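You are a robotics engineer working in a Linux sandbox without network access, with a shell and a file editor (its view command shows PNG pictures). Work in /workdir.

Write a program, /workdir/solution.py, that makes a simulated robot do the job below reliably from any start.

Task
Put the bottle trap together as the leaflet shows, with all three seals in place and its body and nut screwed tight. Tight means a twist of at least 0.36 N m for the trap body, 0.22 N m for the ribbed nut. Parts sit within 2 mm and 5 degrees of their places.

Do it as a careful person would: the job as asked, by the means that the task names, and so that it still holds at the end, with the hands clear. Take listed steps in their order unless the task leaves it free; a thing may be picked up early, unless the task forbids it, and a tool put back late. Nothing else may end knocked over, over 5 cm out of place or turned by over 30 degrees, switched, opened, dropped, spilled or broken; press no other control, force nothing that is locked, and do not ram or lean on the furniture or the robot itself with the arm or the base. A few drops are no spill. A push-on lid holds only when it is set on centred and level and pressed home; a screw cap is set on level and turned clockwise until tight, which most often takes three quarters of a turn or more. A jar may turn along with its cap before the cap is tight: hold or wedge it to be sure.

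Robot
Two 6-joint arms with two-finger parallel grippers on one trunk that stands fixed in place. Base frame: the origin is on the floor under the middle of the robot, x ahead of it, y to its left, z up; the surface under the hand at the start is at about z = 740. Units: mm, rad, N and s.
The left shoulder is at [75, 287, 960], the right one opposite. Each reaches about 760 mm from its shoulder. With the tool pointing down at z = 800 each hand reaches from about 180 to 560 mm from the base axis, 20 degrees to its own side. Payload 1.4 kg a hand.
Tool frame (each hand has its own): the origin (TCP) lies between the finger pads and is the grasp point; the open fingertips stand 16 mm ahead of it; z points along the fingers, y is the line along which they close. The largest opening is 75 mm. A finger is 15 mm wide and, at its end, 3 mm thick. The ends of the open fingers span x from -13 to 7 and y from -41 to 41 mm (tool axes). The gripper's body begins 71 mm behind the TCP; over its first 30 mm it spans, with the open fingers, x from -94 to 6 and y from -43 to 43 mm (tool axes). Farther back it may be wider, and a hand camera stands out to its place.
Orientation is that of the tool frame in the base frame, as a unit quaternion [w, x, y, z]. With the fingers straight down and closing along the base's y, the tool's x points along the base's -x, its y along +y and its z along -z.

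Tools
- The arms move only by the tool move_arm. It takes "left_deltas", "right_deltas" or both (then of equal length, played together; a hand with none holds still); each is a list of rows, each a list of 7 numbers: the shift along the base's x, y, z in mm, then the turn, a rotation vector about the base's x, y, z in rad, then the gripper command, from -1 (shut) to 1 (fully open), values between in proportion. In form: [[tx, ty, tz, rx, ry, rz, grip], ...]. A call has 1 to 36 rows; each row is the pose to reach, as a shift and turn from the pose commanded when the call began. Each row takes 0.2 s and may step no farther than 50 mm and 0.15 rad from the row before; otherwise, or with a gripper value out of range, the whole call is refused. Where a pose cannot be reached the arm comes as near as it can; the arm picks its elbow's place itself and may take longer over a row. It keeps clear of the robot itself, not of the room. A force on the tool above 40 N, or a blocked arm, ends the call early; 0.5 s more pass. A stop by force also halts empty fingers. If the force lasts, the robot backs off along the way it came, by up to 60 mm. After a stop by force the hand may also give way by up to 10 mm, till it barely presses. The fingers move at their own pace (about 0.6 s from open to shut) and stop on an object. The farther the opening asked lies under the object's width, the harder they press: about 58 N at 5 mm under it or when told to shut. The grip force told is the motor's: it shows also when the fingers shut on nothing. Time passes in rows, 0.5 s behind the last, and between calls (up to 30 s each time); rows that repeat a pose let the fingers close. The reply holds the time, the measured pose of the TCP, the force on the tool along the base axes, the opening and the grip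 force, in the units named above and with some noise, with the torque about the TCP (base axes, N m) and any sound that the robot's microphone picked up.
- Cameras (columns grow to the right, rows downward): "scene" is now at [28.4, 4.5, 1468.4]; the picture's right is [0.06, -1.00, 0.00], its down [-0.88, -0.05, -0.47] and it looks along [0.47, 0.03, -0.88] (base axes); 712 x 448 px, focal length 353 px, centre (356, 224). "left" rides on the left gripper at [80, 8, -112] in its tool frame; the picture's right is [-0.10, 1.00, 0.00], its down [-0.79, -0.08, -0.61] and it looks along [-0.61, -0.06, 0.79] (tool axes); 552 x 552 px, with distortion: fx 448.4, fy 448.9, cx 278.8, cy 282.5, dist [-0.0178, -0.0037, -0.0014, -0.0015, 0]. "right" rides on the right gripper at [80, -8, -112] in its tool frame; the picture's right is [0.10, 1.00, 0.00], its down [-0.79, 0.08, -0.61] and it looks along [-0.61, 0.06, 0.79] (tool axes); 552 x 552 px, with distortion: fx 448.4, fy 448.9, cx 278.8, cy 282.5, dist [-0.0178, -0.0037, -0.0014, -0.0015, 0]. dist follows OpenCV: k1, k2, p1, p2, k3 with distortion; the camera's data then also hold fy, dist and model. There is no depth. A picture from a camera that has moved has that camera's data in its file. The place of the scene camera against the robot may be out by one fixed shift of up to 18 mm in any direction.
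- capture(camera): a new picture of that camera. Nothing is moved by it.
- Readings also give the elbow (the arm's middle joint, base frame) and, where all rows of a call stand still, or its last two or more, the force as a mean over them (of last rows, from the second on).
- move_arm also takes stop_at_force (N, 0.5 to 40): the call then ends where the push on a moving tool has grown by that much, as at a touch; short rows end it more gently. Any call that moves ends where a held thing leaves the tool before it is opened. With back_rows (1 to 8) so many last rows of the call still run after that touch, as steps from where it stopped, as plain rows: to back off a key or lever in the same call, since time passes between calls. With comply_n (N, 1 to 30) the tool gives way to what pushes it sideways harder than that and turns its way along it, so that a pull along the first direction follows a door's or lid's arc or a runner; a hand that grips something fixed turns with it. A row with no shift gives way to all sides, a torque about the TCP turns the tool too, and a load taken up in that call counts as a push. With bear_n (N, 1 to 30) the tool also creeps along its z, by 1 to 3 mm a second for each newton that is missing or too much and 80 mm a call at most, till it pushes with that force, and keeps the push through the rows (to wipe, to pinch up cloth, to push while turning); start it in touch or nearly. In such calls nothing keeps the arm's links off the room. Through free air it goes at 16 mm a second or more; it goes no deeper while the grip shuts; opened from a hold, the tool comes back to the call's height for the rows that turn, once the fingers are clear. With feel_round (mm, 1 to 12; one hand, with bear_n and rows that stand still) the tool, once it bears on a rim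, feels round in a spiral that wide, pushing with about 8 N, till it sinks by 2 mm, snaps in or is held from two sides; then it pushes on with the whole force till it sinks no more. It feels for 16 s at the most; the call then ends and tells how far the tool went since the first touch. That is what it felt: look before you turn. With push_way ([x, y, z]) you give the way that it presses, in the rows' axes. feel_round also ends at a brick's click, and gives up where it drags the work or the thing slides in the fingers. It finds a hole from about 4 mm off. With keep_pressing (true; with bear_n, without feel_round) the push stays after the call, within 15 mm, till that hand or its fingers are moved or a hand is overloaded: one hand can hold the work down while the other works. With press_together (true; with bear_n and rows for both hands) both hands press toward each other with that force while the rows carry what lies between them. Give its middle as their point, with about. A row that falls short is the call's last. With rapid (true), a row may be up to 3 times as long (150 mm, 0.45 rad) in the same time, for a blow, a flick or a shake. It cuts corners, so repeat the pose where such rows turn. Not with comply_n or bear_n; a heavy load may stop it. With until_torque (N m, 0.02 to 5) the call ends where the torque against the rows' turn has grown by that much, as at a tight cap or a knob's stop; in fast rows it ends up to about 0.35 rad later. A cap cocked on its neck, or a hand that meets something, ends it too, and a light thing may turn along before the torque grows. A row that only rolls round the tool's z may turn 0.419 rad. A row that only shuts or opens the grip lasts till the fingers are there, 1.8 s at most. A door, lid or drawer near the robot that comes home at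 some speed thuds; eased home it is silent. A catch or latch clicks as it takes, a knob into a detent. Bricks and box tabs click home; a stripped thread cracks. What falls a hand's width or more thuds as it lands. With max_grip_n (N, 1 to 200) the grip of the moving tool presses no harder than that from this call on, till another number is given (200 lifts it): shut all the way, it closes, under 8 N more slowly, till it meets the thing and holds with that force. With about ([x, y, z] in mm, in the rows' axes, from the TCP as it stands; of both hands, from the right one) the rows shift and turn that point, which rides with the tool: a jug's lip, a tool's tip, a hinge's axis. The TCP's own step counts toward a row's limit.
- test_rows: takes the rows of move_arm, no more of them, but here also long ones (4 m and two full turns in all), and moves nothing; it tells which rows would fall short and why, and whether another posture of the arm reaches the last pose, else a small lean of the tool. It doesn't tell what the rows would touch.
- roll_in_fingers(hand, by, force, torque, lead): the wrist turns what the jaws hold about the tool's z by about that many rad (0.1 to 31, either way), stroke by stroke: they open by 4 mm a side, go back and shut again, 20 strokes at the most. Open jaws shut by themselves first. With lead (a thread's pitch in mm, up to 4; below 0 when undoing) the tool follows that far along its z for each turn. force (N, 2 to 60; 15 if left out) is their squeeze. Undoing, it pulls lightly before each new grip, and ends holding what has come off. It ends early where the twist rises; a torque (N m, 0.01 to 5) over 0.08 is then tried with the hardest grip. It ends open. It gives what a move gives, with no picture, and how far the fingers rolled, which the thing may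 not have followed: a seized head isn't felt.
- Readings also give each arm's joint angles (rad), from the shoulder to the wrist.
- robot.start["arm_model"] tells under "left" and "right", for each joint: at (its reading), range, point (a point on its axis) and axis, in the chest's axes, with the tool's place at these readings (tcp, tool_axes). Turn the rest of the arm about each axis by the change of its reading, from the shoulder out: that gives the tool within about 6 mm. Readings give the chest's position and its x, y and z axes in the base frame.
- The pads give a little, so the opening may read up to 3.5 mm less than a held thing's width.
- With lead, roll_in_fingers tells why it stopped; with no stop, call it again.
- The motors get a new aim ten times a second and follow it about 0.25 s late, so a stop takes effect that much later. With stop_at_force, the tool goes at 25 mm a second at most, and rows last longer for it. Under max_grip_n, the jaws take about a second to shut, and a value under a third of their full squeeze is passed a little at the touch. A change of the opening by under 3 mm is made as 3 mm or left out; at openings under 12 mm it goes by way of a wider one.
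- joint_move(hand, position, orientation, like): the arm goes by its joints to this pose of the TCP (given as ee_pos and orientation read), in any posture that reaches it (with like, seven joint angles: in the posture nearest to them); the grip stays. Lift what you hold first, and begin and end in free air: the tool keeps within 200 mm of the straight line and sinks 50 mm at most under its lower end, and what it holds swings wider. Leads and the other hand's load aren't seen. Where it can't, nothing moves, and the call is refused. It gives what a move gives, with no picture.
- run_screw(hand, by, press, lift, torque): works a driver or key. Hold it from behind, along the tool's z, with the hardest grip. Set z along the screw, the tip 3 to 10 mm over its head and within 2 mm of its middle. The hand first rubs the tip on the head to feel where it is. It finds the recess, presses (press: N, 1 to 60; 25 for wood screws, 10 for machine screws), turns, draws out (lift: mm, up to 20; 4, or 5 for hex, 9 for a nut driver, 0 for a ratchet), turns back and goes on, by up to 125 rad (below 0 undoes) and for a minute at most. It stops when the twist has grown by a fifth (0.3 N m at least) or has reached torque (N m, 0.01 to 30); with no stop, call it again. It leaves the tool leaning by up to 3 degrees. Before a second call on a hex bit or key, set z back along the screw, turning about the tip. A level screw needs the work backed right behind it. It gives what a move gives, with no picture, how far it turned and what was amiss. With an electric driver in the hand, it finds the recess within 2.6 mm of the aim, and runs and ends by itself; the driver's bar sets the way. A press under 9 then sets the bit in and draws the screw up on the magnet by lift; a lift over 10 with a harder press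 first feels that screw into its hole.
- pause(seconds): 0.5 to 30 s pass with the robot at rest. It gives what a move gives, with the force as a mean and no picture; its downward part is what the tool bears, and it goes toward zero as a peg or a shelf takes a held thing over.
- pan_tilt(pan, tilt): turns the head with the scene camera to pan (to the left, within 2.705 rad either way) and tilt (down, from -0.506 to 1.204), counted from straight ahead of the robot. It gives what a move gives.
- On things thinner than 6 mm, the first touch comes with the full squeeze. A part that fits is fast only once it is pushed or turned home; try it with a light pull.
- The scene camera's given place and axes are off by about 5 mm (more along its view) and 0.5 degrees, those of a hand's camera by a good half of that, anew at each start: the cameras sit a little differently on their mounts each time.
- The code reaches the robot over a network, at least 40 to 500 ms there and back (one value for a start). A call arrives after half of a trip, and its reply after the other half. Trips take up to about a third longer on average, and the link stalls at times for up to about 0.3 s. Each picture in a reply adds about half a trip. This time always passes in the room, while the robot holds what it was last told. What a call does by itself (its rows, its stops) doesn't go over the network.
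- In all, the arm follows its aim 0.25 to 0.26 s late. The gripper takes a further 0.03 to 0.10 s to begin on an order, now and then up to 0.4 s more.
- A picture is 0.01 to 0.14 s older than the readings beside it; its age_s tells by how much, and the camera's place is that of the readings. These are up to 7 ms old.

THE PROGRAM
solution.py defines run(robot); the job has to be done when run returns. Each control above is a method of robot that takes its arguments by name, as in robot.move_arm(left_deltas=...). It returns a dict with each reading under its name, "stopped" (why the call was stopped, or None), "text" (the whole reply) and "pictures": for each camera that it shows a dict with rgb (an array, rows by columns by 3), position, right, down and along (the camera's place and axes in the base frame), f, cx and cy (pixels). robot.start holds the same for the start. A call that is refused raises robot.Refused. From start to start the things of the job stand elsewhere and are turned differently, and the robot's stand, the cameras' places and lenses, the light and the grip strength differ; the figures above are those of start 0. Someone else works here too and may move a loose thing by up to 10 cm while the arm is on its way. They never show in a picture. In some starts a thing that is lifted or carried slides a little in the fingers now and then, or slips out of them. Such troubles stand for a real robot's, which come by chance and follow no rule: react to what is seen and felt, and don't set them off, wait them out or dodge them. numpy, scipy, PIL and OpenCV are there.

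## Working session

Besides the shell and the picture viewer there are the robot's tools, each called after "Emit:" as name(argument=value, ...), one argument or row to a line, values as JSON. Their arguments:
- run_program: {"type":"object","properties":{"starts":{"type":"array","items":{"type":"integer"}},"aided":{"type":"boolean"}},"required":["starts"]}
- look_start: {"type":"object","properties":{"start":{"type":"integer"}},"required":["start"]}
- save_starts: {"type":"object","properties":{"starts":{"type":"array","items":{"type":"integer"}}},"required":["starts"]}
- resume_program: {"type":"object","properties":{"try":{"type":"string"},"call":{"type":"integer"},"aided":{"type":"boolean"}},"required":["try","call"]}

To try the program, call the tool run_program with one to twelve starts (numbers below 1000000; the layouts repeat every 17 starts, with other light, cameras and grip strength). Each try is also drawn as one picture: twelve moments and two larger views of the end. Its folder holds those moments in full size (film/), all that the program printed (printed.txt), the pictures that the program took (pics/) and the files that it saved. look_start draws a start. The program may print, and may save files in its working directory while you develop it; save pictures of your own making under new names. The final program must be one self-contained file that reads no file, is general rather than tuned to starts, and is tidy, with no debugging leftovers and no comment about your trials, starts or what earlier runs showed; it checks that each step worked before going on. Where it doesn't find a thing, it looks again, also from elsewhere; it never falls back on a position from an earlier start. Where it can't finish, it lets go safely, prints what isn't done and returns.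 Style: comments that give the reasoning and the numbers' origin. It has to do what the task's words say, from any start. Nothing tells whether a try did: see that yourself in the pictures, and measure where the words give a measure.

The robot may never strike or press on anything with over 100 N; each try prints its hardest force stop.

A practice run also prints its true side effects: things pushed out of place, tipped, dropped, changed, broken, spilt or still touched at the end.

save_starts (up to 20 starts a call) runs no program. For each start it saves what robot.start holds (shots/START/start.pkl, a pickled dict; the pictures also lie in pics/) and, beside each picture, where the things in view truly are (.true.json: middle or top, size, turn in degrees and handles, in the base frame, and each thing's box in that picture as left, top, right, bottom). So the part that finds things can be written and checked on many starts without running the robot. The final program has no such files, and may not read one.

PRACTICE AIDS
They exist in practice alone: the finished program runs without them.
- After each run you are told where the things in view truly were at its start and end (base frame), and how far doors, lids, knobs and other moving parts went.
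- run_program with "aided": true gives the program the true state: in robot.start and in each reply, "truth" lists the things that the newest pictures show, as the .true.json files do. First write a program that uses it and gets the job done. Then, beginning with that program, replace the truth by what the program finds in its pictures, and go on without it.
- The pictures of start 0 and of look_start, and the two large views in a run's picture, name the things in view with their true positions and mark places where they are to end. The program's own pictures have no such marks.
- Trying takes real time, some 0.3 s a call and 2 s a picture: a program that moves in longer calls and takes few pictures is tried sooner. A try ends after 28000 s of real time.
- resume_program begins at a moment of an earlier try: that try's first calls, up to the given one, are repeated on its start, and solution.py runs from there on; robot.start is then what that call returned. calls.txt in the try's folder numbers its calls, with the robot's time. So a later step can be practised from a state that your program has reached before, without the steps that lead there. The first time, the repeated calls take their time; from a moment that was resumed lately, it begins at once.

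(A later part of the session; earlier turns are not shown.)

```bash
cd /workdir && cat src/i_job.py
```

```text
# ---------------------------------------------------------------------------------------------------------------
# The job.

# The leaflet's steps 2 to 8, after the cup has been stood up. Heights are those of the part's middle over that of
# its base: where its lower end comes to a narrow mouth, where it rests, and where it ends when screwed down.
# The twists (N m) are those asked for plus 0.2, twice what the joints' friction can add to the reading.
Step = collections.namedtuple("Step", "base mouths rest home twist")
STEPS = {
    "seal": Step("cup", [28.2], 17.4, 17.4, None),
    "body": Step("cup", [67.5], 65.3, 59.5, 0.36 + 0.2),
    "tube": Step("body", [89.5, 73.2], -11.5, -11.5, None),
    "cone": Step("body", [44.8], 41.2, 41.2, None),
    "nut": Step("body", [54.0], 45.6, 38.4, 0.22 + 0.2),
    "pipe": Step("body", [89.0], 69.7, 69.7, None),
    "washer": Step("pipe", [43.6], 38.0, 38.0, None),
}
PITCH = 3.0
HOLD = Grasp(-15.0, 55.5, 200, play=20)  # the cup by its ribs, against the twist


def clockwise(angles):
    return np.array([pose(rotation=turn(-Z * angle)) for angle in angles])


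def height_over_cup(name):
    return 0.0 if name == "cup" else STEPS[name].home + height_over_cup(STEPS[name].base)


def lowest_held(name, tip):
    """How far down a part can be taken: to its rest, unless the fingertips come to the rim of its base before that."""
    return max(STEPS[name].rest - 1, PARTS[STEPS[name].base].half + 1.5 - tip)


class Fitter(Handler):
    def __init__(self, robot):
        super().__init__(robot)
        self.cup = self.parts["cup"]
        self.caught, self.tight = set(), set()  # names of the parts whose threads hold, and are tight

    def undone(self):
        return [name for name, step in STEPS.items()
                if self.parts[name].parent is not self.parts[step.base] or step.twist and name not in self.tight]

    def pin(self, frame, reference, T, shifts, tilt):
        """Take in, as if measured, that the frame has about this place and axis in the reference's axes."""
        seen = coaxial(self.world.relative(frame, reference)[0], T)
        self.world.observe(frame, reference, seen, np.linalg.inv(spread_of(shifts, (tilt, tilt, 1000))))

    # -- Where to build

    def arc(self, hand, part, T, tool):
        """The tool's poses on the longest arc through which the hand can turn the part at pose T clockwise."""
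        poses = T @ clockwise(np.arange(0, 4 * np.pi, 0.1)) @ tool
        able = self.ease(hand, poses, GRASPS[part.name][0].opening, [part, *self.family(self.cup)]) > 0.2
        return max(np.split(poses, np.flatnonzero(~able)), key=len)[1:]

    def site_worth(self, sites):
        """How well the parts up to the next screwed one can be brought to the cup at each of these poses."""
        worth = np.zeros(len(sites))
        for name in self.undone():
            part, step, grasp = self.parts[name], STEPS[name], GRASPS[name][0]
            low = lowest_held(name, grasp.tip) + 2
            targets = [raised(site, height_over_cup(step.base) + low) for site in sites]
            if not self.holder(part) and name not in self.caught:
                plans = self.plans(part, [part.pose()], targets, step.mouths[0] + 20 - low)
                worth += [np.clip(plan.worth, -0.5, 0.8) for plan in plans]
            if step.twist:
                spans = [max(len(self.arc(hand, part, raised(T, 20), grasp.plumb)) for hand in self.hands) for T in targets]
                return worth + np.minimum(spans, 38) / 10
        return worth

    def stand_up(self):
        """Stand the cup, with what is on it, where there is room and the next parts can be fitted."""
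        handle = self.parts[next((name for name in ("nut", "body") if name in self.caught), "cup")]
        hand, lift = self.holder(handle), (inv(self.cup.pose()) @ handle.pose())[2, 3]
        spots, rooms = self.spots(self.cup, 32, 6)
        here = inv(self.board.pose()) @ self.cup.pose()
        loose = "seal" not in self.undone() and "body" not in self.caught or "tube" not in self.undone() and "nut" not in self.caught
        if not hand and loose and here[2, 2] > np.cos(6 * DEG):
            return self.stands()  # moving it would spill what lies loose on it
        sites = [pose(spot + self.cup.shape.half * Z) for spot in spots]
        targets = [raised(site, lift) for site in sites]
        if not sites:
            raise Stuck("no room on the board")
        if hand:
            ease = [self.roll_ease(hand, T, 25)[1].max() for T in targets]
        else:
            ease = [plan.ease for plan in self.plans(handle, [handle.pose()], targets)]
        worth = self.site_worth(sites) + np.minimum(rooms, 70) / 70 + 3 * np.clip(ease, 0, 0.5)
        self.log("sites", spots[worth.argmax()], rooms, np.array(ease) * 10, worth * 10)
        target = targets[worth.argmax()]
        self.set_down(hand or self.fetch(handle, target, 25), target)
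        self.stands()

    def stands(self):
        """The cup is seen to stand; the board tells its height and tilt better than any picture."""
        here = inv(self.board.pose()) @ self.cup.pose()
        if here[2, 2] < np.cos(8 * DEG):
            raise Stuck("the cup does not stand")
        floor = min((0, TABLE - BOARD_TOP), key=lambda height: abs(here[2, 3] - self.cup.shape.half - height))
        self.pin(self.cup, self.board, pose((*here[:2, 3], floor + self.cup.shape.half)), (1000, 1000, 0.4), 0.2)
        self.cup.standing = True

    # -- Putting a part on

    def watch(self, hand, target, then=()):
        """Bring the other hand's camera to look on, at right angles to this hand's own, which judges depth poorly."""
        other = self.other(hand)
        side = unit(np.cross(Z, hand.eye.pose()[:3, 3] - target))
        wish, stances = side * np.sign(side[1] * other.side) + 0.6 * Z, [hand.q, *(hand.solve(T) for T in then)]
        self.travel(other, self.viewpoints(other, target, (255, 290, 330), wish, stances), first=False)

    def look_twice(self, hand, *things):
        """Look with both hands' cameras. Returns the better quality of each part."""
        views = [self.look(each.name, *things) for each in (self.other(hand), hand)]
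        self.log("looks", [(thing.name, [view[thing] and round(view[thing], 2) for view in views]) for thing in things])
        return {part: max(view[part] or 0 for view in views) for part in views[0]}

    def align(self, hand, base, height):
        """Hold the part over its base at this height, centred to 0.8 mm: the closest fits have about that play."""
        part = hand.load
        for _ in range(6):
            self.jolt(base, 1, 1)
            self.jolt(part, 1, 1.5)
            seen = self.look_twice(hand, base, part)
            if not any(seen[member] for member in self.family(base)):
                raise self.lose(base)
            T = inv(base.pose()) @ part.pose()
            miss = (T @ [0, 0, -part.shape.half, 1])[:2]
            self.log("align", part.name, T[:3, 3], miss, T[:2, 2] / DEG)
            if seen[part] and np.hypot(*miss) < 0.8 and abs(T[2, 3] - height) < 2.5 and T[2, 2] > np.cos(1.5 * DEG):
                return
            if seen[part]:
                self.settle(hand, self.aimed(hand, base.pose() @ pose(height * Z)), 0.6)
        raise Stuck("the %s could not be centred" % part.name)

    def lower(self, hand, base, height):
        """Take the part down to this height. Tells whether it got there; on a rim the soft arm just lags behind."""
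        self.glide(hand, self.aimed(hand, base.pose() @ pose(height * Z)), speed=30, free=False)
        T = inv(base.pose()) @ hand.load.pose()
        self.log("lower", hand.load.name, height, T[:3, 3], hand.force)
        return T[2, 3] < height + 4

    def insert(self, hand, base):
        """Bring the part through each mouth and as far down as the fingers can go."""
        part, step = hand.load, STEPS[hand.load.name]
        corners = np.array([(x, y * hand.opening / 2, 16) for x in (-7, 7) for y in (-1, 1)])
        for mouth in step.mouths:
            for _ in range(3):
                self.align(hand, base, mouth + 4.5)
                low = lowest_held(part.name, moved(inv(part.pose()) @ hand.pose(), corners)[:, 2].min())
                if self.lower(hand, base, max(mouth - 8, low)):
                    break
                self.glide(hand, self.aimed(hand, base.pose() @ pose((mouth + 4.5) * Z)), speed=30)
            else:
                raise Stuck("the %s does not go in" % part.name)
        if low < mouth - 8 and not self.lower(hand, base, low):
            raise Stuck("the %s does not go down" % part.name)

    def put_on(self, part):
        step = STEPS[part.name]
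        base, low = self.parts[step.base], lowest_held(part.name, GRASPS[part.name][0].tip) + 2
        rise = step.mouths[0] + 20 - low
        hand = self.holder(part) or self.fetch(part, raised(base.pose(), low), rise)
        T = self.carry(hand, raised(base.pose(), low), rise)
        self.watch(hand, base.pose()[:3, 3] + base.shape.half * Z, [T, T @ STANDOFF])
        try:
            self.insert(hand, base)
        except Stuck:
            if hand.holds():
                self.glide(hand, raised(self.aimed(hand, raised(base.pose(), low)), rise), speed=30)
            raise
        self.release(hand)
        self.check_seat(hand, part, base, step.rest)

    def check_seat(self, hand, part, base, height):
        """See that the part has fallen onto its seat; it may be anywhere on the way there."""
        seat = coaxial(part.pose(), base.pose() @ pose(height * Z))
        fall = abs(gap(part.pose(), seat)[2])
        part.reset(base, inv(base.pose()) @ between(part.pose(), seat, 0.7), spread_of((1.5, 1.5, 1.5 + fall / 2), (4, 4, 5)))
        part.hang(GROUND, 0)
        self.jolt(base, 1.5, 2)
        seen = self.look_twice(hand, base, part)
        T = inv(base.pose()) @ part.pose()
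        self.log("seat", part.name, seen[part], T[:3, 3] - height * Z, T[:2, 2] / DEG)
        # The tube vanishes in the body, so there only a clear sight of it speaks against its being home.
        if seen[part] < (0.6 if part.name == "tube" else 0.35):
            if part.name != "tube":
                raise self.lose(part)
        elif np.linalg.norm(T[:3, 3] - height * Z) > 3 or T[2, 2] < np.cos(6 * DEG):
            raise Stuck("the %s is not on its seat" % part.name)
        part.reset(base, coaxial(T, pose(height * Z)), spread_of((0.4, 0.4, 0.5), (0.7, 0.7, 3)))

    # -- Screwing

    def start_thread(self, part):
        """Turn the part by one stroke while leaning on it. The light cup turns along, but by less, so that the thread
        catches; then all can be lifted by it."""
        grasp = GRASPS[part.name][0]
        arcs = {hand: self.arc(hand, part, part.pose(), grasp.plumb) for hand in self.hands}
        hand = max(self.hands, key=lambda hand: len(arcs[hand]) + 0.005 * hand.side * part.pose()[1, 3])
        if len(arcs[hand]) < 15:
            raise Stuck("no hand can turn the " + part.name)
        self.close_in(hand, part, grasp, inv(part.pose()) @ arcs[hand][0], arcs[hand][::8])
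        self.clasp(hand, part, grasp, 200)
        stood = self.cup.pose()
        self.pass_to(part, hand)
        q = hand.solve(stood @ clockwise(0.1 * np.arange(len(arcs[hand]))) @ inv(stood) @ hand.pose())
        # The joints are springs: each is aimed as far beyond as its share of 7 N takes.
        aims = q + hand.trim - 7e-3 * hand.kin.jacobian(q)[:, 2] / hand.STIFFNESS
        self.drive({hand: np.vstack([(hand.aim + aims[0]) / 2, aims[0], aims])})
        self.relax(hand)
        self.glide(hand, raised(hand.pose(), 20))
        self.watch(hand, stood[:3, 3] + 40 * Z)
        picture = self.picture(self.other(hand).name)
        self.measure(picture, self.board)
        view = inv(picture.eye.pose())
        came, stayed = (match(picture, self.cup.shape, view @ T, spread_of(2, 2)).quality for T in (self.cup.pose(), stood))
        self.log("lifted", part.name, len(arcs[hand]), came, stayed)
        if stayed > came:
            part.hang(hand, 0)
            self.cup.reset(GROUND, stood, spread_of((3, 3, 1), (0.3, 0.3, 10)))
        else:
            self.caught.add(part.name)
            part.doubt(spread_of((0, 0, 1.5), 0))
        if part.name == "nut":
            self.find_outlet([picture, self.picture(hand.name)])

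    def find_outlet(self, pictures):
        """The body has turned along with the nut by an unknown angle."""
        body, spread = self.parts["body"], spread_of(1.5, (2, 2, 6))
        views = [(picture, inv(picture.eye.pose())) for picture in pictures]
        scores = [sum(Fit(picture, body.shape, view @ T, view @ T, spread, self.blockers(view, body)).quality
                      for picture, view in views) for T in body.pose() @ ROLLS]
        self.log("outlet", np.array(scores) * 10)
        body.local = body.local @ ROLLS[np.argmax(scores)]
        body.doubt(spread_of(0, (0, 0, 8)))

    def present(self, hand):
        """Hold the assembly aslant before the chest, and take its cup with the other hand."""
        part, other = hand.load, self.other(hand)
        tool = inv(self.cup.pose()) @ hand.pose()
        options = []
        for x, y, z, lean, way in itertools.product((380, 420), (40, 80), (910, 940), (50, 65), (120, 135)):
            T = pose((x, -hand.side * y, z), turn(Z * hand.side * way * DEG) @ turn(Y * lean * DEG))
            arc, ease = self.arc(hand, part, T, tool), self.access(other, T @ HOLD.level, 75, 0, self.family(part))
            if len(arc):
                leeway = min(hand.kin.leeway(hand.solve(arc[len(arc) // 2])), other.kin.leeway(other.solve(T @ HOLD.level[ease.argmax()])))
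                options.append((min(len(arc) / 38, 1) + ease.max() + leeway, arc[0], T @ HOLD.level))
        _, T, holds = max(options, key=lambda option: option[0])
        if not self.travel(hand, [hand.solve(T)]):
            raise Stuck("no way to hold the trap up")
        holds = self.cup.pose() @ HOLD.level
        ease = self.access(other, holds, 75, 0, self.family(part)) + np.minimum(other.kin.leeway(other.solve(holds)), 0.6)
        self.log("station", _, self.cup.pose()[:3, 3], self.cup.pose()[:3, 2], ease.max())
        self.close_in(other, self.cup, HOLD, HOLD.level[ease.argmax()])
        self.clasp(other, self.cup, HOLD, HOLD.force)
        self.pass_to(self.cup, other)

    def roll_path(self, hand, T, axis, way):
        """Joint angles at every 0.02 rad while the tool turns from pose T about the axis, as far as the wrist goes."""
        q = hand.solve(axis @ clockwise(way * 0.02 * np.arange(300)) @ inv(axis) @ T)
        return q[:20 + np.argmax(hand.kin.leeway(q[20:]) < 0.05)]

    def regrip(self, hand, part):
        """Turn the open hand back and take the part again."""
        grasp = GRASPS[part.name][0]
        self.jolt(part, 1, 1.5)
        self.look_twice(hand, self.cup, part)
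        path = self.roll_path(hand, coaxial(hand.pose(), part.pose() @ grasp.plumb), part.pose(), -1)
        self.follow({hand: np.vstack([hand.q, path[::4]])})
        self.clasp(hand, part, grasp, 200)

    def wind(self, hand, part):
        """Turn the part till its twist is reached or the wrist is at its end, and tell which. It runs on till the
        torque rises, and is then tightened in steps, reading the twist at both wrists."""
        axis, wanted = part.pose(), STEPS[part.name].twist
        path = self.roll_path(hand, hand.pose(), axis, 1)
        k, twist = 0, 0.0
        while twist < wanted and k < len(path) - 1:
            if twist < 0.15 and k < len(path) - 6:
                self.drive({hand: path[k + 5::5] + hand.trim}, until_torque=0.2)
                k = np.abs(path[:, 5] - hand.q[5]).argmin()
            # Thread and arms together give way by a radian for 1.6 to 2.5 N m.
            k = min(k + int(np.clip((wanted - twist) / 2.5 / 0.02, 1, 6)), len(path) - 1)
            self.drive({hand: path[[k, k]] + hand.trim})
            twist = (hand.moment - self.other(hand).moment) @ axis[:3, 2] / 2
            self.log("wind", k * 0.02 / DEG, twist, hand.moment @ axis[:3, 2])
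        turned = abs(hand.q[5] - path[0, 5])
        part.local = part.local @ pose(-PITCH * turned / (2 * np.pi) * Z, turn(-Z * turned))
        part.doubt(spread_of((0, 0, 0.3), (0, 0, 4)))
        return twist >= wanted

    def tighten(self, part):
        if not any(hand.load is self.cup for hand in self.hands):
            self.present(self.holder(part))
        hand, keeper = sorted(self.hands, key=lambda hand: hand.load is self.cup)
        for _ in range(8):  # about four strokes are needed
            if not hand.load:
                self.regrip(hand, part)
            if self.wind(hand, part):
                break
            self.unclasp(hand, GRASPS[part.name][0].opening)
        else:
            raise Stuck("the %s does not get tight" % part.name)
        self.tight.add(part.name)
        self.relax(hand)
        self.unclasp(keeper, HOLD.opening)
        self.pass_to(part, hand)
        self.glide(keeper, keeper.pose() @ STANDOFF)
        self.log("tight", part.name, part.local[:3, 3])
        part.reset(part.parent, coaxial(part.local, pose(STEPS[part.name].home * Z)), spread_of(0.3, (0.3, 0.3, 6)))
        self.look_twice(hand, self.cup, part)

    # -- The whole

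    def take_stock(self):
        """After a mishap: see what the hands still hold."""
        self.take_reply(self.robot.pause(seconds=1))
        dropped = {hand: hand.load for hand in self.hands if hand.load and not hand.holds()}
        for hand in dropped:
            hand.load = None
        for hand, part in dropped.items():
            if self.holder(part):
                self.pass_to(part, self.holder(part))
            self.lose(part)
            self.fingers(hand, GRASPS[part.name][0].opening)

    def advance(self):
        """Do the first thing that is still to do."""
        name = self.undone()[0]
        part, body = self.parts[name], self.parts["body"]
        lost = [other for other in self.parts.values() if other is other.root() and not other.known]
        if lost:
            sought = body if lost[0] is body.root() else lost[0]
            self.find([sought], sought.pose()[:3, 3])
        elif name in self.caught and self.holder(part):
            self.tighten(part)
        elif not self.cup.standing:
            self.stand_up()
        elif part.parent is self.parts[STEPS[name].base]:
            self.start_thread(part)
        else:
            self.put_on(part)

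    def finish(self):
        """Put down whatever is held, and take the hands away."""
        for hand in self.hands:
            if hand.load and self.other(hand).load and hand.load is self.cup:
                self.unclasp(hand, HOLD.opening)
                self.pass_to(self.cup, self.other(hand))
                self.glide(hand, hand.pose() @ STANDOFF)
        for hand in self.hands:
            if hand.load:
                self.set_down(hand, self.resting(hand.load, self.spots(hand.load, 32, 1)[0][0]))
        self.park(*self.hands)
```

```bash
cd /workdir && cat src/h_hands.py
```

```text
# ---------------------------------------------------------------------------------------------------------------
# Picking up and setting down.

ROLLS = np.array([pose(rotation=R) for R in yaws(24)])
STANDOFF = pose(-50 * Z)  # from here the tool comes in along its fingers


class Grasp:
    """How the fingers take a part: they close across its axis, or on a ring's wall at that radius, with their
    lowest corner at height tip. It lists the tool's poses in the part's axes, by tilt and by roll."""

    def __init__(self, tip, width, force, wall=0.0, play=14.0):
        self.tip, self.width, self.force, self.opening = tip, width, force, min(75.0, width + play)
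        kinds = [(side, k * 15 * DEG) for side in sorted({wall, -wall}) for k in range(-11, 13)]
        self.tilts = np.array(kinds)[:, 1:]
        # The pads' ends are 14 mm squares, 9 mm ahead of the TCP.
        self.poses = np.array([ROLLS @ pose((0, side, tip + 7 * (abs(np.sin(tilt)) + abs(np.cos(tilt)))),
                                            turn(Y * tilt) @ DOWN) @ pose(-9 * Z) for side, tilt in kinds])
        self.plumb, self.level = self.poses[11, 0], self.poses[17]  # tilted by 0 and by 90 degrees


# The first grasp is the one to fit the part with; the long parts have another for laying them elsewhere.
GRASPS = {
    "cup": [Grasp(5.0, 60.0, 20)],
    "seal": [Grasp(-3.0, 3.4, 20, wall=28.35)],
    "body": [Grasp(28.0, 44.4, 50, play=20)],
    "tube": [Grasp(41.0, 37.4, 30, play=20), Grasp(-15.0, 31.7, 30, play=20)],
    "cone": [Grasp(0.0, 5.5, 20, wall=19.25)],
    "nut": [Grasp(-4.0, 52.6, 30)],
    "pipe": [Grasp(28.0, 48.0, 30, play=18), Grasp(-10.0, 31.8, 30, play=20)],
    "washer": [Grasp(-2.5, 6.6, 20, wall=17.1, play=12)],
}
Plan = collections.namedtuple("Plan", "worth ease hand grasp tool")


def coaxial(T, target):
    """Pose T brought to the target's place and axis, with the least turn."""
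    return pose(target[:3, 3], swing(T[:3, 2], target[:3, 2]) @ T[:3, :3])


class Handler(Finder):
    def ease(self, hand, poses, opening, but=()):
        """How well the arm can stand at these poses: 1 with all the room and leeway wished, under 0 not at all.
        The farther a spot of the arm is from the fingertips, the less surely its place is known."""
        q = hand.solve(poses)
        ease = np.minimum(hand.kin.leeway(q) / 0.25, 1)
        able = ease > 0
        if able.any():
            centres, radii = hand.balls(q[able], opening)
            far = np.linalg.norm(centres - (poses[able] @ [0, 0, 14, 1])[:, None, :3], axis=-1) - opening / 2
            wished = 3 + 0.15 * np.clip(far, 0, 200)
            ease[able] = np.minimum(ease[able], ((self.distance(centres, but) - radii) / wished).min(axis=-1) - 0.25)
        return ease

    def access(self, hand, poses, opening, rise, but, wanted=True):
        """The ease of the wanted poses, of coming to them along the fingers and of rising straight up from them."""
        ease = np.where(wanted, np.ones(poses.shape[:-2]), -1.0)
        for stage in (raised(poses, 3), poses @ STANDOFF, raised(poses, rise)):
            able = ease > 0
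            if able.any():
                ease[able] = np.minimum(ease[able], self.ease(hand, stage[able], opening, but))
        return ease

    def unhindered(self, part, grasp):
        """Which of a grasp's poses touch the part, and what is built on it, with nothing but the pads."""
        free = np.ones(grasp.poses.shape[:2], bool)
        for opening in (grasp.width, grasp.opening):
            balls = gripper_balls(opening)
            balls = balls[balls[:, 2] < 0]
            for member in self.family(part):
                poses = inv(member.pose()) @ part.pose() @ grasp.poses[free]
                centres = balls[:, :3] @ poses[:, :3, :3].swapaxes(1, 2) + poses[:, None, :3, 3]
                free[free] = (member.shape.distance(centres) - balls[:, 3]).min(axis=1) > -0.6
        return free

    def any_roll(self, part, T):
        """Whether the part's turn about its axis does not matter at pose T: a lying body needs its outlet sideways."""
        return T[2, 2] > 0.5 or self.parts["body"] not in self.family(part)

    def plans(self, part, sources, targets, rise=25, grasps=1):
        """The best Plan to take the part from each source pose to each target."""
        family, found = self.family(part), []
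        for hand, grasp in itertools.product(self.hands, GRASPS[part.name][:grasps]):
            free = self.unhindered(part, grasp)
            takes = [self.access(hand, T @ grasp.poses, grasp.opening, 25, family, free) for T in sources]
            useful = np.max(takes, axis=(0, 2))[:, None] > 0
            leaves = [self.access(hand, T @ grasp.poses, grasp.opening, rise, family, useful) for T in targets]
            leaves = [leave.max(axis=1, keepdims=True) if self.any_roll(part, T) else leave
                      for leave, T in zip(leaves, targets)]
            found.append([])
            for source, take in zip(sources, takes):
                # Between equals: straight on the part's axis, which holds it best, and far from the joints' ends.
                liking = 0.1 * np.clip(hand.kin.leeway(hand.solve(source @ grasp.poses)), 0, 1) - 0.25 * np.abs(grasp.tilts)
                for leave in leaves:
                    ease = np.minimum(take, leave)
                    worth = np.where(ease > 0, ease + 0.05 * (take + leave) + liking * np.minimum(2 * ease, 1), -1)
                    k = np.unravel_index(worth.argmax(), worth.shape)
                    found[-1].append(Plan(worth[k], ease[k], hand, grasp, grasp.poses[k]))
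        return [max(rivals, key=lambda plan: plan.worth) for rivals in zip(*found)]

    def spots(self, part, radius, count):
        """Some places on the bare board for a thing of this radius, the roomiest first, with the room there."""
        local = grid(*(BOARD.HALF - radius - 15), 10)
        points = moved(self.board.pose(), local[BOARD.fittings_distance(local) > radius + 12])
        others = [other for other in self.parts.values() if other.root() is not part.root() and other.root().parent is GROUND]
        skins = self.skin(others, GROUND)
        room = np.linalg.norm(points[:, None, :2] - skins[:, :2], axis=2).min(axis=1, initial=200) - radius
        # Both arms work best about 300 mm ahead of their shoulders.
        liking = np.minimum(room, 70) - 0.1 * np.hypot(points[:, 0] - 370, np.abs(points[:, 1]) - 200)
        chosen = []
        for k in np.argsort(-liking):
            if room[k] > 12 and len(chosen) < count and all(np.linalg.norm(points[k] - points[j]) > 65 for j in chosen):
                chosen.append(k)
        return points[chosen], room[chosen]

    def resting(self, part, spot, attitude=np.eye(3)):
        return pose(spot - (self.skin(self.family(part), part) @ attitude[2]).min() * Z, attitude)

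    def settle(self, hand, T, tolerance, back=Z):
        """Go to pose T. Every move ends about 0.5 mm off by chance, so hop back and in till one ends near enough."""
        self.glide(hand, T)
        for _ in range(4):
            miss = ((hand.pose() - T) @ [0, 0, 10, 1])[:3]
            if np.linalg.norm(miss - 0.5 * (miss @ back) * back) < tolerance:
                return
            self.glide(hand, pose(6 * back) @ T, T, speed=40)

    def holder(self, part):
        return next((hand for hand in self.hands if hand.load and hand.load.root() is part.root()), None)

    def lose(self, part):
        """The part is not where it should be; unless a hand has it, it will have to be found."""
        if not self.holder(part):
            part.root().hang(GROUND, 0)
            part.root().found = part.root().standing = False
        return Stuck("the %s is not where it was" % part.name)

    def close_in(self, hand, part, grasp, tool, then=()):
        """Bring the open fingers round the part, to this pose of the tool in its axes."""
        hand.grip = grasp.opening / 37.5 - 1
        T = part.pose() @ tool
        if not self.travel(hand, [hand.solve(T @ STANDOFF)], [T, *then], first=not self.holder(part)):
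            raise Stuck("no way to the " + part.name)
        for standoff, tolerance in ((22, 2.5), (0, 0.8 if grasp.width < 10 else 1.5)):
            self.jolt(part, 1.5, 2)
            seen = self.look(hand.name, part)
            self.log("close in", part.name, seen[part])
            if not any(seen[member] for member in self.family(part)):
                raise self.lose(part)
            self.settle(hand, part.pose() @ tool @ pose(-standoff * Z), tolerance, -T[:3, 2])

    def clasp(self, hand, part, grasp, force):
        """Shut the fingers and check by their opening that they have the part; the pads give by up to 3.5 mm."""
        self.fingers(hand, 0, max_grip_n=force)
        self.log("clasp", part.name, hand.opening, self.reply[hand.name + "_finger_force"])
        if not max(grasp.width - 3.5, grasp.width / 2) < hand.opening < grasp.width + 3.5:
            self.fingers(hand, grasp.opening)
            self.jolt(part, 4, 5)
            raise Stuck("the fingers missed the " + part.name)
        hand.load, hand.width = part, hand.opening

    def unclasp(self, hand, opening):
        self.relax(hand)
        hand.load = None
        self.fingers(hand, opening)

    def pass_to(self, part, parent):
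        """From now on the part moves with this hand or stays on the ground; the change shifts it a little."""
        part.root().hang(parent, 0)
        part.root().standing = False
        self.jolt(part, 1.5, 2.5)

    def pick(self, part, plan):
        hand = plan.hand
        self.close_in(hand, part, plan.grasp, plan.tool)
        self.clasp(hand, part, plan.grasp, plan.grasp.force)
        self.pass_to(part, hand)
        self.glide(hand, raised(hand.pose(), 25))
        seen = self.look(hand.name, part)
        self.log("held", part.name, seen[part], gap(inv(plan.tool), inv(hand.pose()) @ part.pose()) / SS)
        return hand

    def aimed(self, hand, target):
        """The tool's pose that puts what it holds on the target's place and axis."""
        return coaxial(hand.load.pose(), target) @ inv(hand.load.pose()) @ hand.pose()

    def roll_ease(self, hand, target, rise):
        """The tool's poses that put what it holds at the target, all round its axis, and their ease."""
        poses = target @ ROLLS[:None if self.any_roll(hand.load, target) else 1] @ inv(hand.load.pose()) @ hand.pose()
        return poses, self.access(hand, poses, hand.width + 18, rise, self.family(hand.load))

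    def carry(self, hand, target, rise):
        """Bring what the hand holds to this height over the target pose. Returns the tool's pose at the target."""
        poses, ease = self.roll_ease(hand, target, rise)
        order = np.argsort(-ease - 0.1 * hand.kin.leeway(hand.solve(poses)))[:np.minimum(np.sum(ease > 0), 3)]
        self.log("carry", hand.load.name, ease.max())
        for T in poses[order]:
            if self.travel(hand, [hand.solve(raised(T, rise))], [T]):
                return T
        raise Stuck("no way to take the %s to its place" % hand.load.name)

    def release(self, hand):
        part = hand.load
        self.unclasp(hand, hand.width + 16)
        self.pass_to(part, GROUND)
        self.glide(hand, hand.pose() @ STANDOFF)

    def set_down(self, hand, target):
        """Put what the hand holds on the board. Aimed 1.5 mm too low, the soft arm leans on it with about 1 N."""
        part = hand.load
        self.carry(hand, target, 25)
        self.jolt(part, 1.5, 2.5)
        self.look(hand.name, part)
        self.glide(hand, raised(self.aimed(hand, target), 4))
        self.glide(hand, raised(self.aimed(hand, target), -1.5), speed=30, free=False)
        self.release(hand)
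        seen = self.look(hand.name, part)
        self.log("set down", part.name, seen[part], gap(target, part.pose()) / SS)
        if not any(seen[member] for member in self.family(part)):
            raise self.lose(part)

    def relay(self, part, target, rise):
        """The best place to put the part on its way: the Plan to get it there, the pose, and the ease of both legs."""
        stops = [self.resting(part, spot) for spot in self.spots(part, 30, 4)[0]]
        if part.shape.half > 20:  # long enough to lie still on its side
            now = part.pose()[:3, :3]
            lying = swing(now[:, 2], now[:, 2] * [1, 1, 0] + 0.01 * X) @ now
            radius = np.linalg.norm(self.skin(self.family(part), part), axis=1).max()
            stops += [self.resting(part, spot, R @ lying) for spot in self.spots(part, radius, 3)[0] for R in yaws(8)]
        legs = zip(self.plans(part, [part.pose()], stops, grasps=2), self.plans(part, stops, [target], rise), stops)
        first, second, stop = max(legs, key=lambda leg: min(leg[0].worth, leg[1].worth) + 0.2 * leg[1].worth)
        return first, stop, min(first.ease, second.ease)

    def fetch(self, part, target, rise):
        """Pick the part up so that it can be put at the target; if no hand can do that, by way of another place."""
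        plan, = self.plans(part, [part.pose()], [target], rise)
        if plan.ease < 0.3:
            first, stop, ease = self.relay(part, target, rise)
            self.log("relay", part.name, plan.ease, ease, first.hand.name, stop[:3, 3], stop[:3, 2])
            if ease > max(plan.ease, 0) + 0.1:
                self.set_down(self.pick(part, first), stop)
                plan, = self.plans(part, [part.pose()], [target], rise)
        self.log("plan", part.name, plan.ease, plan.hand.name, "tilt", angle_between(plan.tool[:3, 2], -Z) / DEG)
        if plan.ease <= 0:
            raise Stuck("no hand can take the %s to its place" % part.name)
        return self.pick(part, plan)
```

```bash
cd /workdir && cat src/a_head.py src/e_world.py src/d_arm.py
```

```text
"""Assemble the bottle trap."""
import collections
import copy
import functools
import itertools

import cv2
import numpy as np
from scipy.spatial.transform import Rotation

cv2.setNumThreads(1)  # the pictures are too small to gain from threads

# Units: mm, rad, N. A pose is a 4 x 4 matrix; a "nudge" is a shift and a rotation vector in its own axes.
X, Y, Z = np.eye(3)
DEG = np.pi / 180
TABLE = 740.0             # given by the task
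BOARD_TOP = TABLE + 10.0  # the parts board is 10 mm thick


class Stuck(Exception):
    """A step cannot be done as planned."""


def turn(vector):
    return cv2.Rodrigues(np.asarray(vector, float))[0]


def turn_of(matrix):
    return cv2.Rodrigues(np.ascontiguousarray(matrix[:3, :3]))[0].ravel()


def pose(shift=(0, 0, 0), rotation=np.eye(3)):
    result = np.eye(4)
    result[:3, :3], result[:3, 3] = rotation, shift
    return result


def inv(T):
    return pose(-T[:3, :3].T @ T[:3, 3], T[:3, :3].T)


def nudge(d):
    return pose(d[:3], turn(d[3:]))


def gap(A, B):
    """The nudge that takes pose A to pose B."""
    D = inv(A) @ B
    return np.r_[D[:3, 3], turn_of(D)]


def between(A, B, share):
    return A @ nudge(gap(A, B) * share)


def raised(T, height):
    return pose(height * Z) @ T


def adjoint(T):
    """Carries a nudge in T's own axes over to the axes that T is given in."""
    A = np.kron(np.eye(2), T[:3, :3])
    A[:3, 3:] = np.cross(T[:3, 3], T[:3, :3].T).T
    return A


def spread_of(shifts, degrees):
    """The covariance of a nudge with these standard deviations."""
    return np.diag(np.r_[np.broadcast_to(shifts, 3), np.broadcast_to(degrees, 3) * DEG] ** 2)


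def moved(T, points):
    return points @ T[:3, :3].T + T[:3, 3]


def unit(v):
    return v / np.maximum(np.linalg.norm(v, axis=-1, keepdims=True), 1e-9)


def angle_between(a, b):
    return float(np.arccos(np.clip(unit(a) @ unit(b), -1, 1)))


def box_distance(points, low, high):
    """From points to a box; negative inside it."""
    beyond = np.maximum(low - points, points - high)
    return np.sqrt(np.sum(np.maximum(beyond, 0) ** 2, axis=-1)) + np.minimum(beyond.max(axis=-1), 0)


def swing(a, b):
    """The smallest rotation that takes direction a to direction b."""
    axis = np.cross(a, b)
    if np.linalg.norm(axis) < 1e-9 and a @ b < 0:
        axis = np.cross(a, [0.6, 0.48, 0.64])
    return turn(unit(axis) * angle_between(a, b))


# ---------------------------------------------------------------------------------------------------------------
# Where everything truly is. The arms' readings are off by degrees, so one Kalman filter learns the errors of the
# joints and of the cameras' mounts together with the places of the things, from every picture that is taken.

class Filter:
    SIZE = 160

    def __init__(self):
        self.cov, self.used, self.members = np.zeros((self.SIZE, self.SIZE)), 0, []

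    def enrol(self, member, spread):
        slot = slice(self.used, self.used + len(spread))
        self.used, self.cov[slot, slot] = slot.stop, spread
        self.members.append(member)
        return slot

    def relative(self, frame, reference):
        """The frame's pose in the reference's axes, and its nudge per error of the state."""
        T = inv(reference.pose()) @ frame.pose()
        return T, frame.rate() - adjoint(inv(T)) @ reference.rate()

    def expect(self, frame, reference):
        T, rate = self.relative(frame, reference)
        return T, rate @ self.cov @ rate.T

    def observe(self, frame, reference, seen, info, pull=0, floor=0):
        """Take in that the frame is at pose seen in the reference's axes, with this information matrix."""
        T, rate = self.relative(frame, reference)
        shared = self.cov @ rate.T
        gain = shared @ np.linalg.inv(np.eye(6) + info @ (rate @ shared + floor))
        change = gain @ (info @ gap(T, seen) + pull)
        self.cov -= gain @ info @ shared.T
        self.cov = (self.cov + self.cov.T) / 2
        for member in self.members:
            member.correct(change[member.slot])


class Ground:
    """The base frame."""

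    def pose(self):
        return np.eye(4)

    def rate(self):
        return np.zeros((6, Filter.SIZE))


GROUND = Ground()


class Frame:
    """A pose in a parent's axes, whose error is part of the filter's state."""

    def __init__(self, world, parent, local, spread):
        self.world, self.parent, self.local = world, parent, local
        self.slot = world.enrol(self, spread)

    def pose(self):
        return self.parent.pose() @ self.local

    def rate(self):
        rate = adjoint(inv(self.local)) @ self.parent.rate()
        rate[:, self.slot] += np.eye(6)
        return rate

    def correct(self, change):
        self.local = self.local @ nudge(change)

    def doubt(self, spread):
        self.world.cov[self.slot, self.slot] += spread

    def reset(self, parent, local, spread):
        """Forget what was known."""
        self.parent, self.local = parent, local
        self.world.cov[self.slot] = self.world.cov[:, self.slot] = 0
        self.doubt(spread)

    def hang(self, parent, spread):
        """From now on it moves with another parent; it may have shifted by spread in the change."""
        change = np.eye(Filter.SIZE)
        self.local, change[self.slot] = self.world.relative(self, parent)
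        self.parent, self.world.cov = parent, change @ self.world.cov @ change.T
        self.doubt(spread)


class Thing(Frame):
    def __init__(self, world, name, shape):
        super().__init__(world, GROUND, np.eye(4), np.zeros((6, 6)))
        self.name, self.shape = name, shape
        self.found = self.standing = False  # standing: it has been set upright on the board and left there

    def root(self):
        """The thing that this one is built on."""
        return self.parent.root() if isinstance(self.parent, Thing) else self

    @property
    def known(self):
        return self.root().found


class Hand:
    """An arm as the frame of its tool: true joint angle = reading + offset + drift + play + sag."""
    # Sizes in degrees, from fits to pictures of the board: fixed offsets, errors that change slowly with the
    # posture, backlash, and sag per N m.
    OFFSET, DRIFT, PLAY = (1.0, 1.0, 1.0, 2.0, 2.5, 3.5), (0.1, 0.1, 0.1, 0.2, 0.2, 0.2), (0.05, 0.04, 0.05, 0.1, 0.1, 0.1)
    SAG = (0, 0.1, 0.15, 0.7, 0.7, 0)
    STIFFNESS = np.array([80.0, 80, 80, 10, 10, 10])  # of the motors' control, N m per rad, measured by pressing
    FRICTION = np.array([0.03, 0.28, 0.15, 0.1, 0.08, 0.1]) * DEG  # how far a joint trails its aim, from step tests

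    def __init__(self, world, name, start):
        self.world, self.name, self.side = world, name, 1 if name == "left" else -1
        self.kin = Kinematics(start["arm_model"][name], np.array(start["chest position"]))
        self.shoulder = pose(self.kin.points[1])
        self.base = Frame(world, GROUND, self.shoulder, spread_of(6, 1.0))
        self.errors = np.zeros(24)
        self.sigmas = np.r_[self.OFFSET, self.DRIFT, self.PLAY, self.SAG] * DEG
        self.slot = world.enrol(self, np.diag(self.sigmas ** 2))
        self.q = self.angles(start)
        self.aim, self.grip = self.q, 1.0
        self.load, self.width = None, 0.0  # the part in its fingers, and their opening when they took it
        self.way, self.trim = np.zeros(6), np.zeros(6)  # which way each joint last turned; what its aim lacks
        self.read(start)
        # The camera's given place is off by about 2.5 mm and 0.3 degrees, as the task says.
        self.eye = Frame(world, self, inv(self.kin.forward(self.q)[0]) @ camera_pose(start["pictures"][name]),
                         spread_of(2.7, 0.25))

    def angles(self, reply):
        """The joint angles behind the tool's pose, which is read more finely than they are."""
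        w, x, y, z = reply[self.name + "_orientation"]
        return self.kin.inverse(pose(reply[self.name + "_ee_pos"], Rotation.from_quat([x, y, z, w]).as_matrix()))

    def read(self, reply):
        q = self.angles(reply)
        # A move lets part of the drift and the play be forgotten, over some 0.5 rad and 1 degree.
        way = np.maximum(np.abs(q - self.q) - 0.1 * DEG, 0)
        keep = np.ones(Filter.SIZE)
        keep[self.slot][6:18] = np.exp(-np.r_[np.full(6, np.linalg.norm(way) / 0.5), way / DEG])
        self.world.cov *= np.outer(keep, keep)
        self.world.cov[self.slot, self.slot] += np.diag(self.sigmas ** 2 * (1 - keep[self.slot] ** 2))
        self.errors *= keep[self.slot]
        self.q, self.opening = q, reply[self.name + "_grip_width"]
        self.force = np.array(reply.get(self.name + "_mean force", reply[self.name + "_ft_force"]))
        self.moment = np.array(reply[self.name + "_moment"])
        self.tool = None

    def holds(self):
        return self.opening > self.width / 2

    def correct(self, change):
        self.errors, self.tool = self.errors + change, None

    def bias(self, q):
        return self.errors[:18].reshape(3, 6).sum(axis=0) + self.errors[18:] * self.kin.weight(q)

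    def pose(self):
        if self.tool is None:
            self.tool = self.poses(self.q)
        return self.tool

    def poses(self, q):
        """The tool's true poses at these readings."""
        return self.base.pose() @ inv(self.shoulder) @ self.kin.forward(q + self.bias(q))[0]

    def solve(self, T):
        """The readings at which the tool truly has these poses."""
        q = self.kin.inverse(self.shoulder @ inv(self.base.pose()) @ T)
        return q - self.bias(q)

    def rate(self):
        q = self.q + self.bias(self.q)
        rate = adjoint(inv(self.pose()) @ self.base.pose()) @ self.base.rate()
        joints = np.kron(np.eye(2), self.kin.forward(q)[0][:3, :3].T) @ self.kin.jacobian(q)
        rate[:, self.slot] += np.hstack([joints] * 3 + [joints * self.kin.weight(q)])
        return rate

    def balls(self, q, opening, cargo=np.zeros((0, 3))):
        """Centres (..., n, 3) and radii of balls that fill the gripper, the links and what the hand carries."""
        tool, points, _ = self.kin.forward(q + self.bias(q))
        own = np.vstack([np.c_[cargo, np.zeros(len(cargo))], gripper_balls(opening)])
        elbow, wrist, motor, hub = (points[..., k, None, :] for k in (2, 3, 4, 5))
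        share = np.linspace(0, 1, 6)[:, None]
        centres = [own[:, :3] @ tool[..., :3, :3].swapaxes(-1, -2) + tool[..., None, :3, 3], hub, motor,
                   wrist + share * (elbow - wrist)]
        radii = np.r_[own[:, 3], 38, 42, 48, 45, 45, 48, 55, 60]
        return moved(self.base.pose() @ inv(self.shoulder), np.concatenate(centres, axis=-2)), radii

    def hulls(self):
        """Sets of points whose hulls cover the arm as it stands."""
        centres, radii = self.balls(self.q, self.opening)
        centres, radii = np.vstack([centres, self.shoulder[:3, 3]]), np.r_[radii, 50]
        cube = unit(np.array(np.meshgrid(*[(-1, 0, 1)] * 3), float).reshape(3, -1).T)
        chains = [(-15, -14, -9), (-13, -11), (-10,), (-9, -8, -7), (-7, -2), (-2, -1)]
        return ([moved(self.pose(), points) for points in Fingers(self.opening).corners()],
                [np.vstack([centres[k] + radii[k] * cube for k in chain]) for chain in chains])


def camera_pose(data):
    return pose(data["position"], Rotation.from_matrix(np.c_[data["right"], data["down"], data["along"]]).as_matrix())


# ---------------------------------------------------------------------------------------------------------------
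# The arms' kinematics.

DOWN = np.diag([-1.0, 1.0, -1.0])  # fingers straight down, closing along the base's y
JOINTS = [0, 1, 3, 4, 5, 6]        # the readings list seven joints; the third does not exist


class Kinematics:
    """A turret, three parallel pitch joints, and two wrist joints whose axes meet in a hub."""
    SQUARE = np.array([0, 0, 1, 1, 1, 0]) * np.pi / 2  # here all axes lie along the base's and the tool is DOWN

    def __init__(self, model, chest):
        self.range = np.array(model["range"])[JOINTS]
        self.at, self.points = np.array(model["at"])[JOINTS], np.array(model["point"])[JOINTS] + chest
        self.axes, self.tool = unit(np.array(model["axis"])[JOINTS]), pose(np.add(model["tcp"], chest))
        tool, points, axes = self.forward(self.SQUARE)
        # Keep the model in its square posture, without the rounding errors that would spoil the inverse.
        self.at, self.points, self.axes, self.tool = self.SQUARE, points, axes.round(), pose(tool[:3, 3], DOWN)
        self.points[:, 1] = self.tool[1, 3] = points[:, 1].mean()
        self.points[5, 2] = points[4, 2]
        self.signs = self.axes.sum(axis=1)

    def forward(self, q):
        """Tool poses, joint points and joint axes for joint angles (..., 6)."""
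        change = (np.asarray(q) - self.at)[..., None, None]
        cross = np.cross(np.eye(3), self.axes[:, None])
        turns = np.eye(3) + np.sin(change) * cross + (1 - np.cos(change)) * (cross @ cross)
        links = np.zeros(turns.shape[:-2] + (4, 4))
        links[..., :3, :3], links[..., 3, 3] = turns, 1
        links[..., :3, 3] = self.points - (turns @ self.points[..., None])[..., 0]
        for k in range(1, 6):
            links[..., k, :, :] = links[..., k - 1, :, :] @ links[..., k, :, :]
        points = (links[..., :3, :3] @ self.points[..., None])[..., 0] + links[..., :3, 3]
        return links[..., 5, :, :] @ self.tool, points, (links[..., :3, :3] @ self.axes[..., None])[..., 0]

    def inverse(self, T):
        """Joint angles (elbow up) for tool poses (..., 4, 4); out of reach, the elbow is beyond its range."""
        turret, shoulder, elbow, wrist, _, hub = self.points
        R = T[..., :3, :3] @ DOWN
        out = T[..., :3, 3] + R @ (hub - self.tool[:3, 3]) - turret
        yaw = np.arctan2(out[..., 1], out[..., 0])
        c, s = np.cos(yaw)[..., None], np.sin(yaw)[..., None]
        ahead, aside = c * R[..., 0, :] + s * R[..., 1, :], c * R[..., 1, :] - s * R[..., 0, :]
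        pitch = np.arctan2(ahead[..., 2], R[..., 2, 2])
        lean, roll = -np.arcsin(np.clip(aside[..., 2], -1, 1)), np.arctan2(aside[..., 0], aside[..., 1])
        # In the arm's plane a vector is the complex number z + ix, and a pitch turns it by that angle.
        upper, fore, neck, start = (v[2] + 1j * v[0] for v in (elbow - shoulder, wrist - elbow, wrist - hub,
                                                               shoulder - turret))
        span = out[..., 2] + 1j * np.hypot(out[..., 0], out[..., 1]) + neck * np.exp(1j * pitch) - start
        bend = np.arccos(np.clip((abs(span) ** 2 - abs(upper) ** 2 - abs(fore) ** 2) / (2 * abs(upper * fore)), -1, 1))
        second = bend - np.angle(fore / upper)
        first = np.angle(span / (upper + fore * np.exp(1j * second)))
        q = self.SQUARE + self.signs * np.stack([yaw, first, second, pitch - first - second, lean, roll], axis=-1)
        q[..., 2] = np.where(bend > 0, q[..., 2], -1)
        return q

    def leeway(self, q):
        """How far the joints are from their ends, a stretched elbow and an aligned wrist; negative beyond them."""
        low, high = self.range.T + [[0, 0, 0.45, 0, 0.35, 0], [0, 0, 0, 0, -0.35, 0]]
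        return np.minimum(q - low, high - q).min(axis=-1)

    def jacobian(self, q):
        """The tool's shift and turn (base axes) per turn of each joint."""
        tool, points, axes = self.forward(q)
        return np.concatenate([np.cross(axes, tool[..., None, :3, 3] - points), axes], axis=-1).swapaxes(-1, -2)

    def weight(self, q):
        """Roughly the torque (N m) of the arm's weight on each joint: 15 N at the elbow, 10 at wrist and hand."""
        tool, points, axes = self.forward(q)
        masses = [(points[..., 2, :], [0, 15, 0, 0, 0, 0]), (points[..., 3, :], [0, 10, 10, 0, 0, 0]),
                  (points[..., 5, :] + 60 * tool[..., :3, 2], [0, 10, 10, 10, 10, 0])]
        return sum(np.sum(np.cross(at[..., None, :] - points, -Z) * axes, axis=-1) * load for at, load in masses) / 1000


def gripper_balls(opening):
    """Balls (x, y, z, radius) in tool axes that fill the fingers, the gripper's body and the camera."""
    rows = [(14.5, 1.5, (-5.5, 0, 5.5)), (7, 2.2, (-11, -3, 5)), (-3, 3, (-20, -8, 4)), (-13, 4, (-27, -12, 3)),
            (-25, 6, (-34, -16, 1)), (-38, 9, (-42, -22, -2)), (-54, 14, (-35, -7)), (-58, 10, (-84, -60))]
    fingers = [(x, side * (opening / 2 + r), z, r) for side in (1, -1) for z, r, xs in rows for x in xs]
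    body = [(x, y, -82, 22) for x in (-72, -44, -16) for y in (-28, 0, 28)] + [(-44, 0, z, 33) for z in (-110, -140)]
    camera = [(x, 0, -125, 14) for x in (5, 30, 55)] + [(86, 0, -120, 27)]
    return np.array(fingers + body + camera, float)
```

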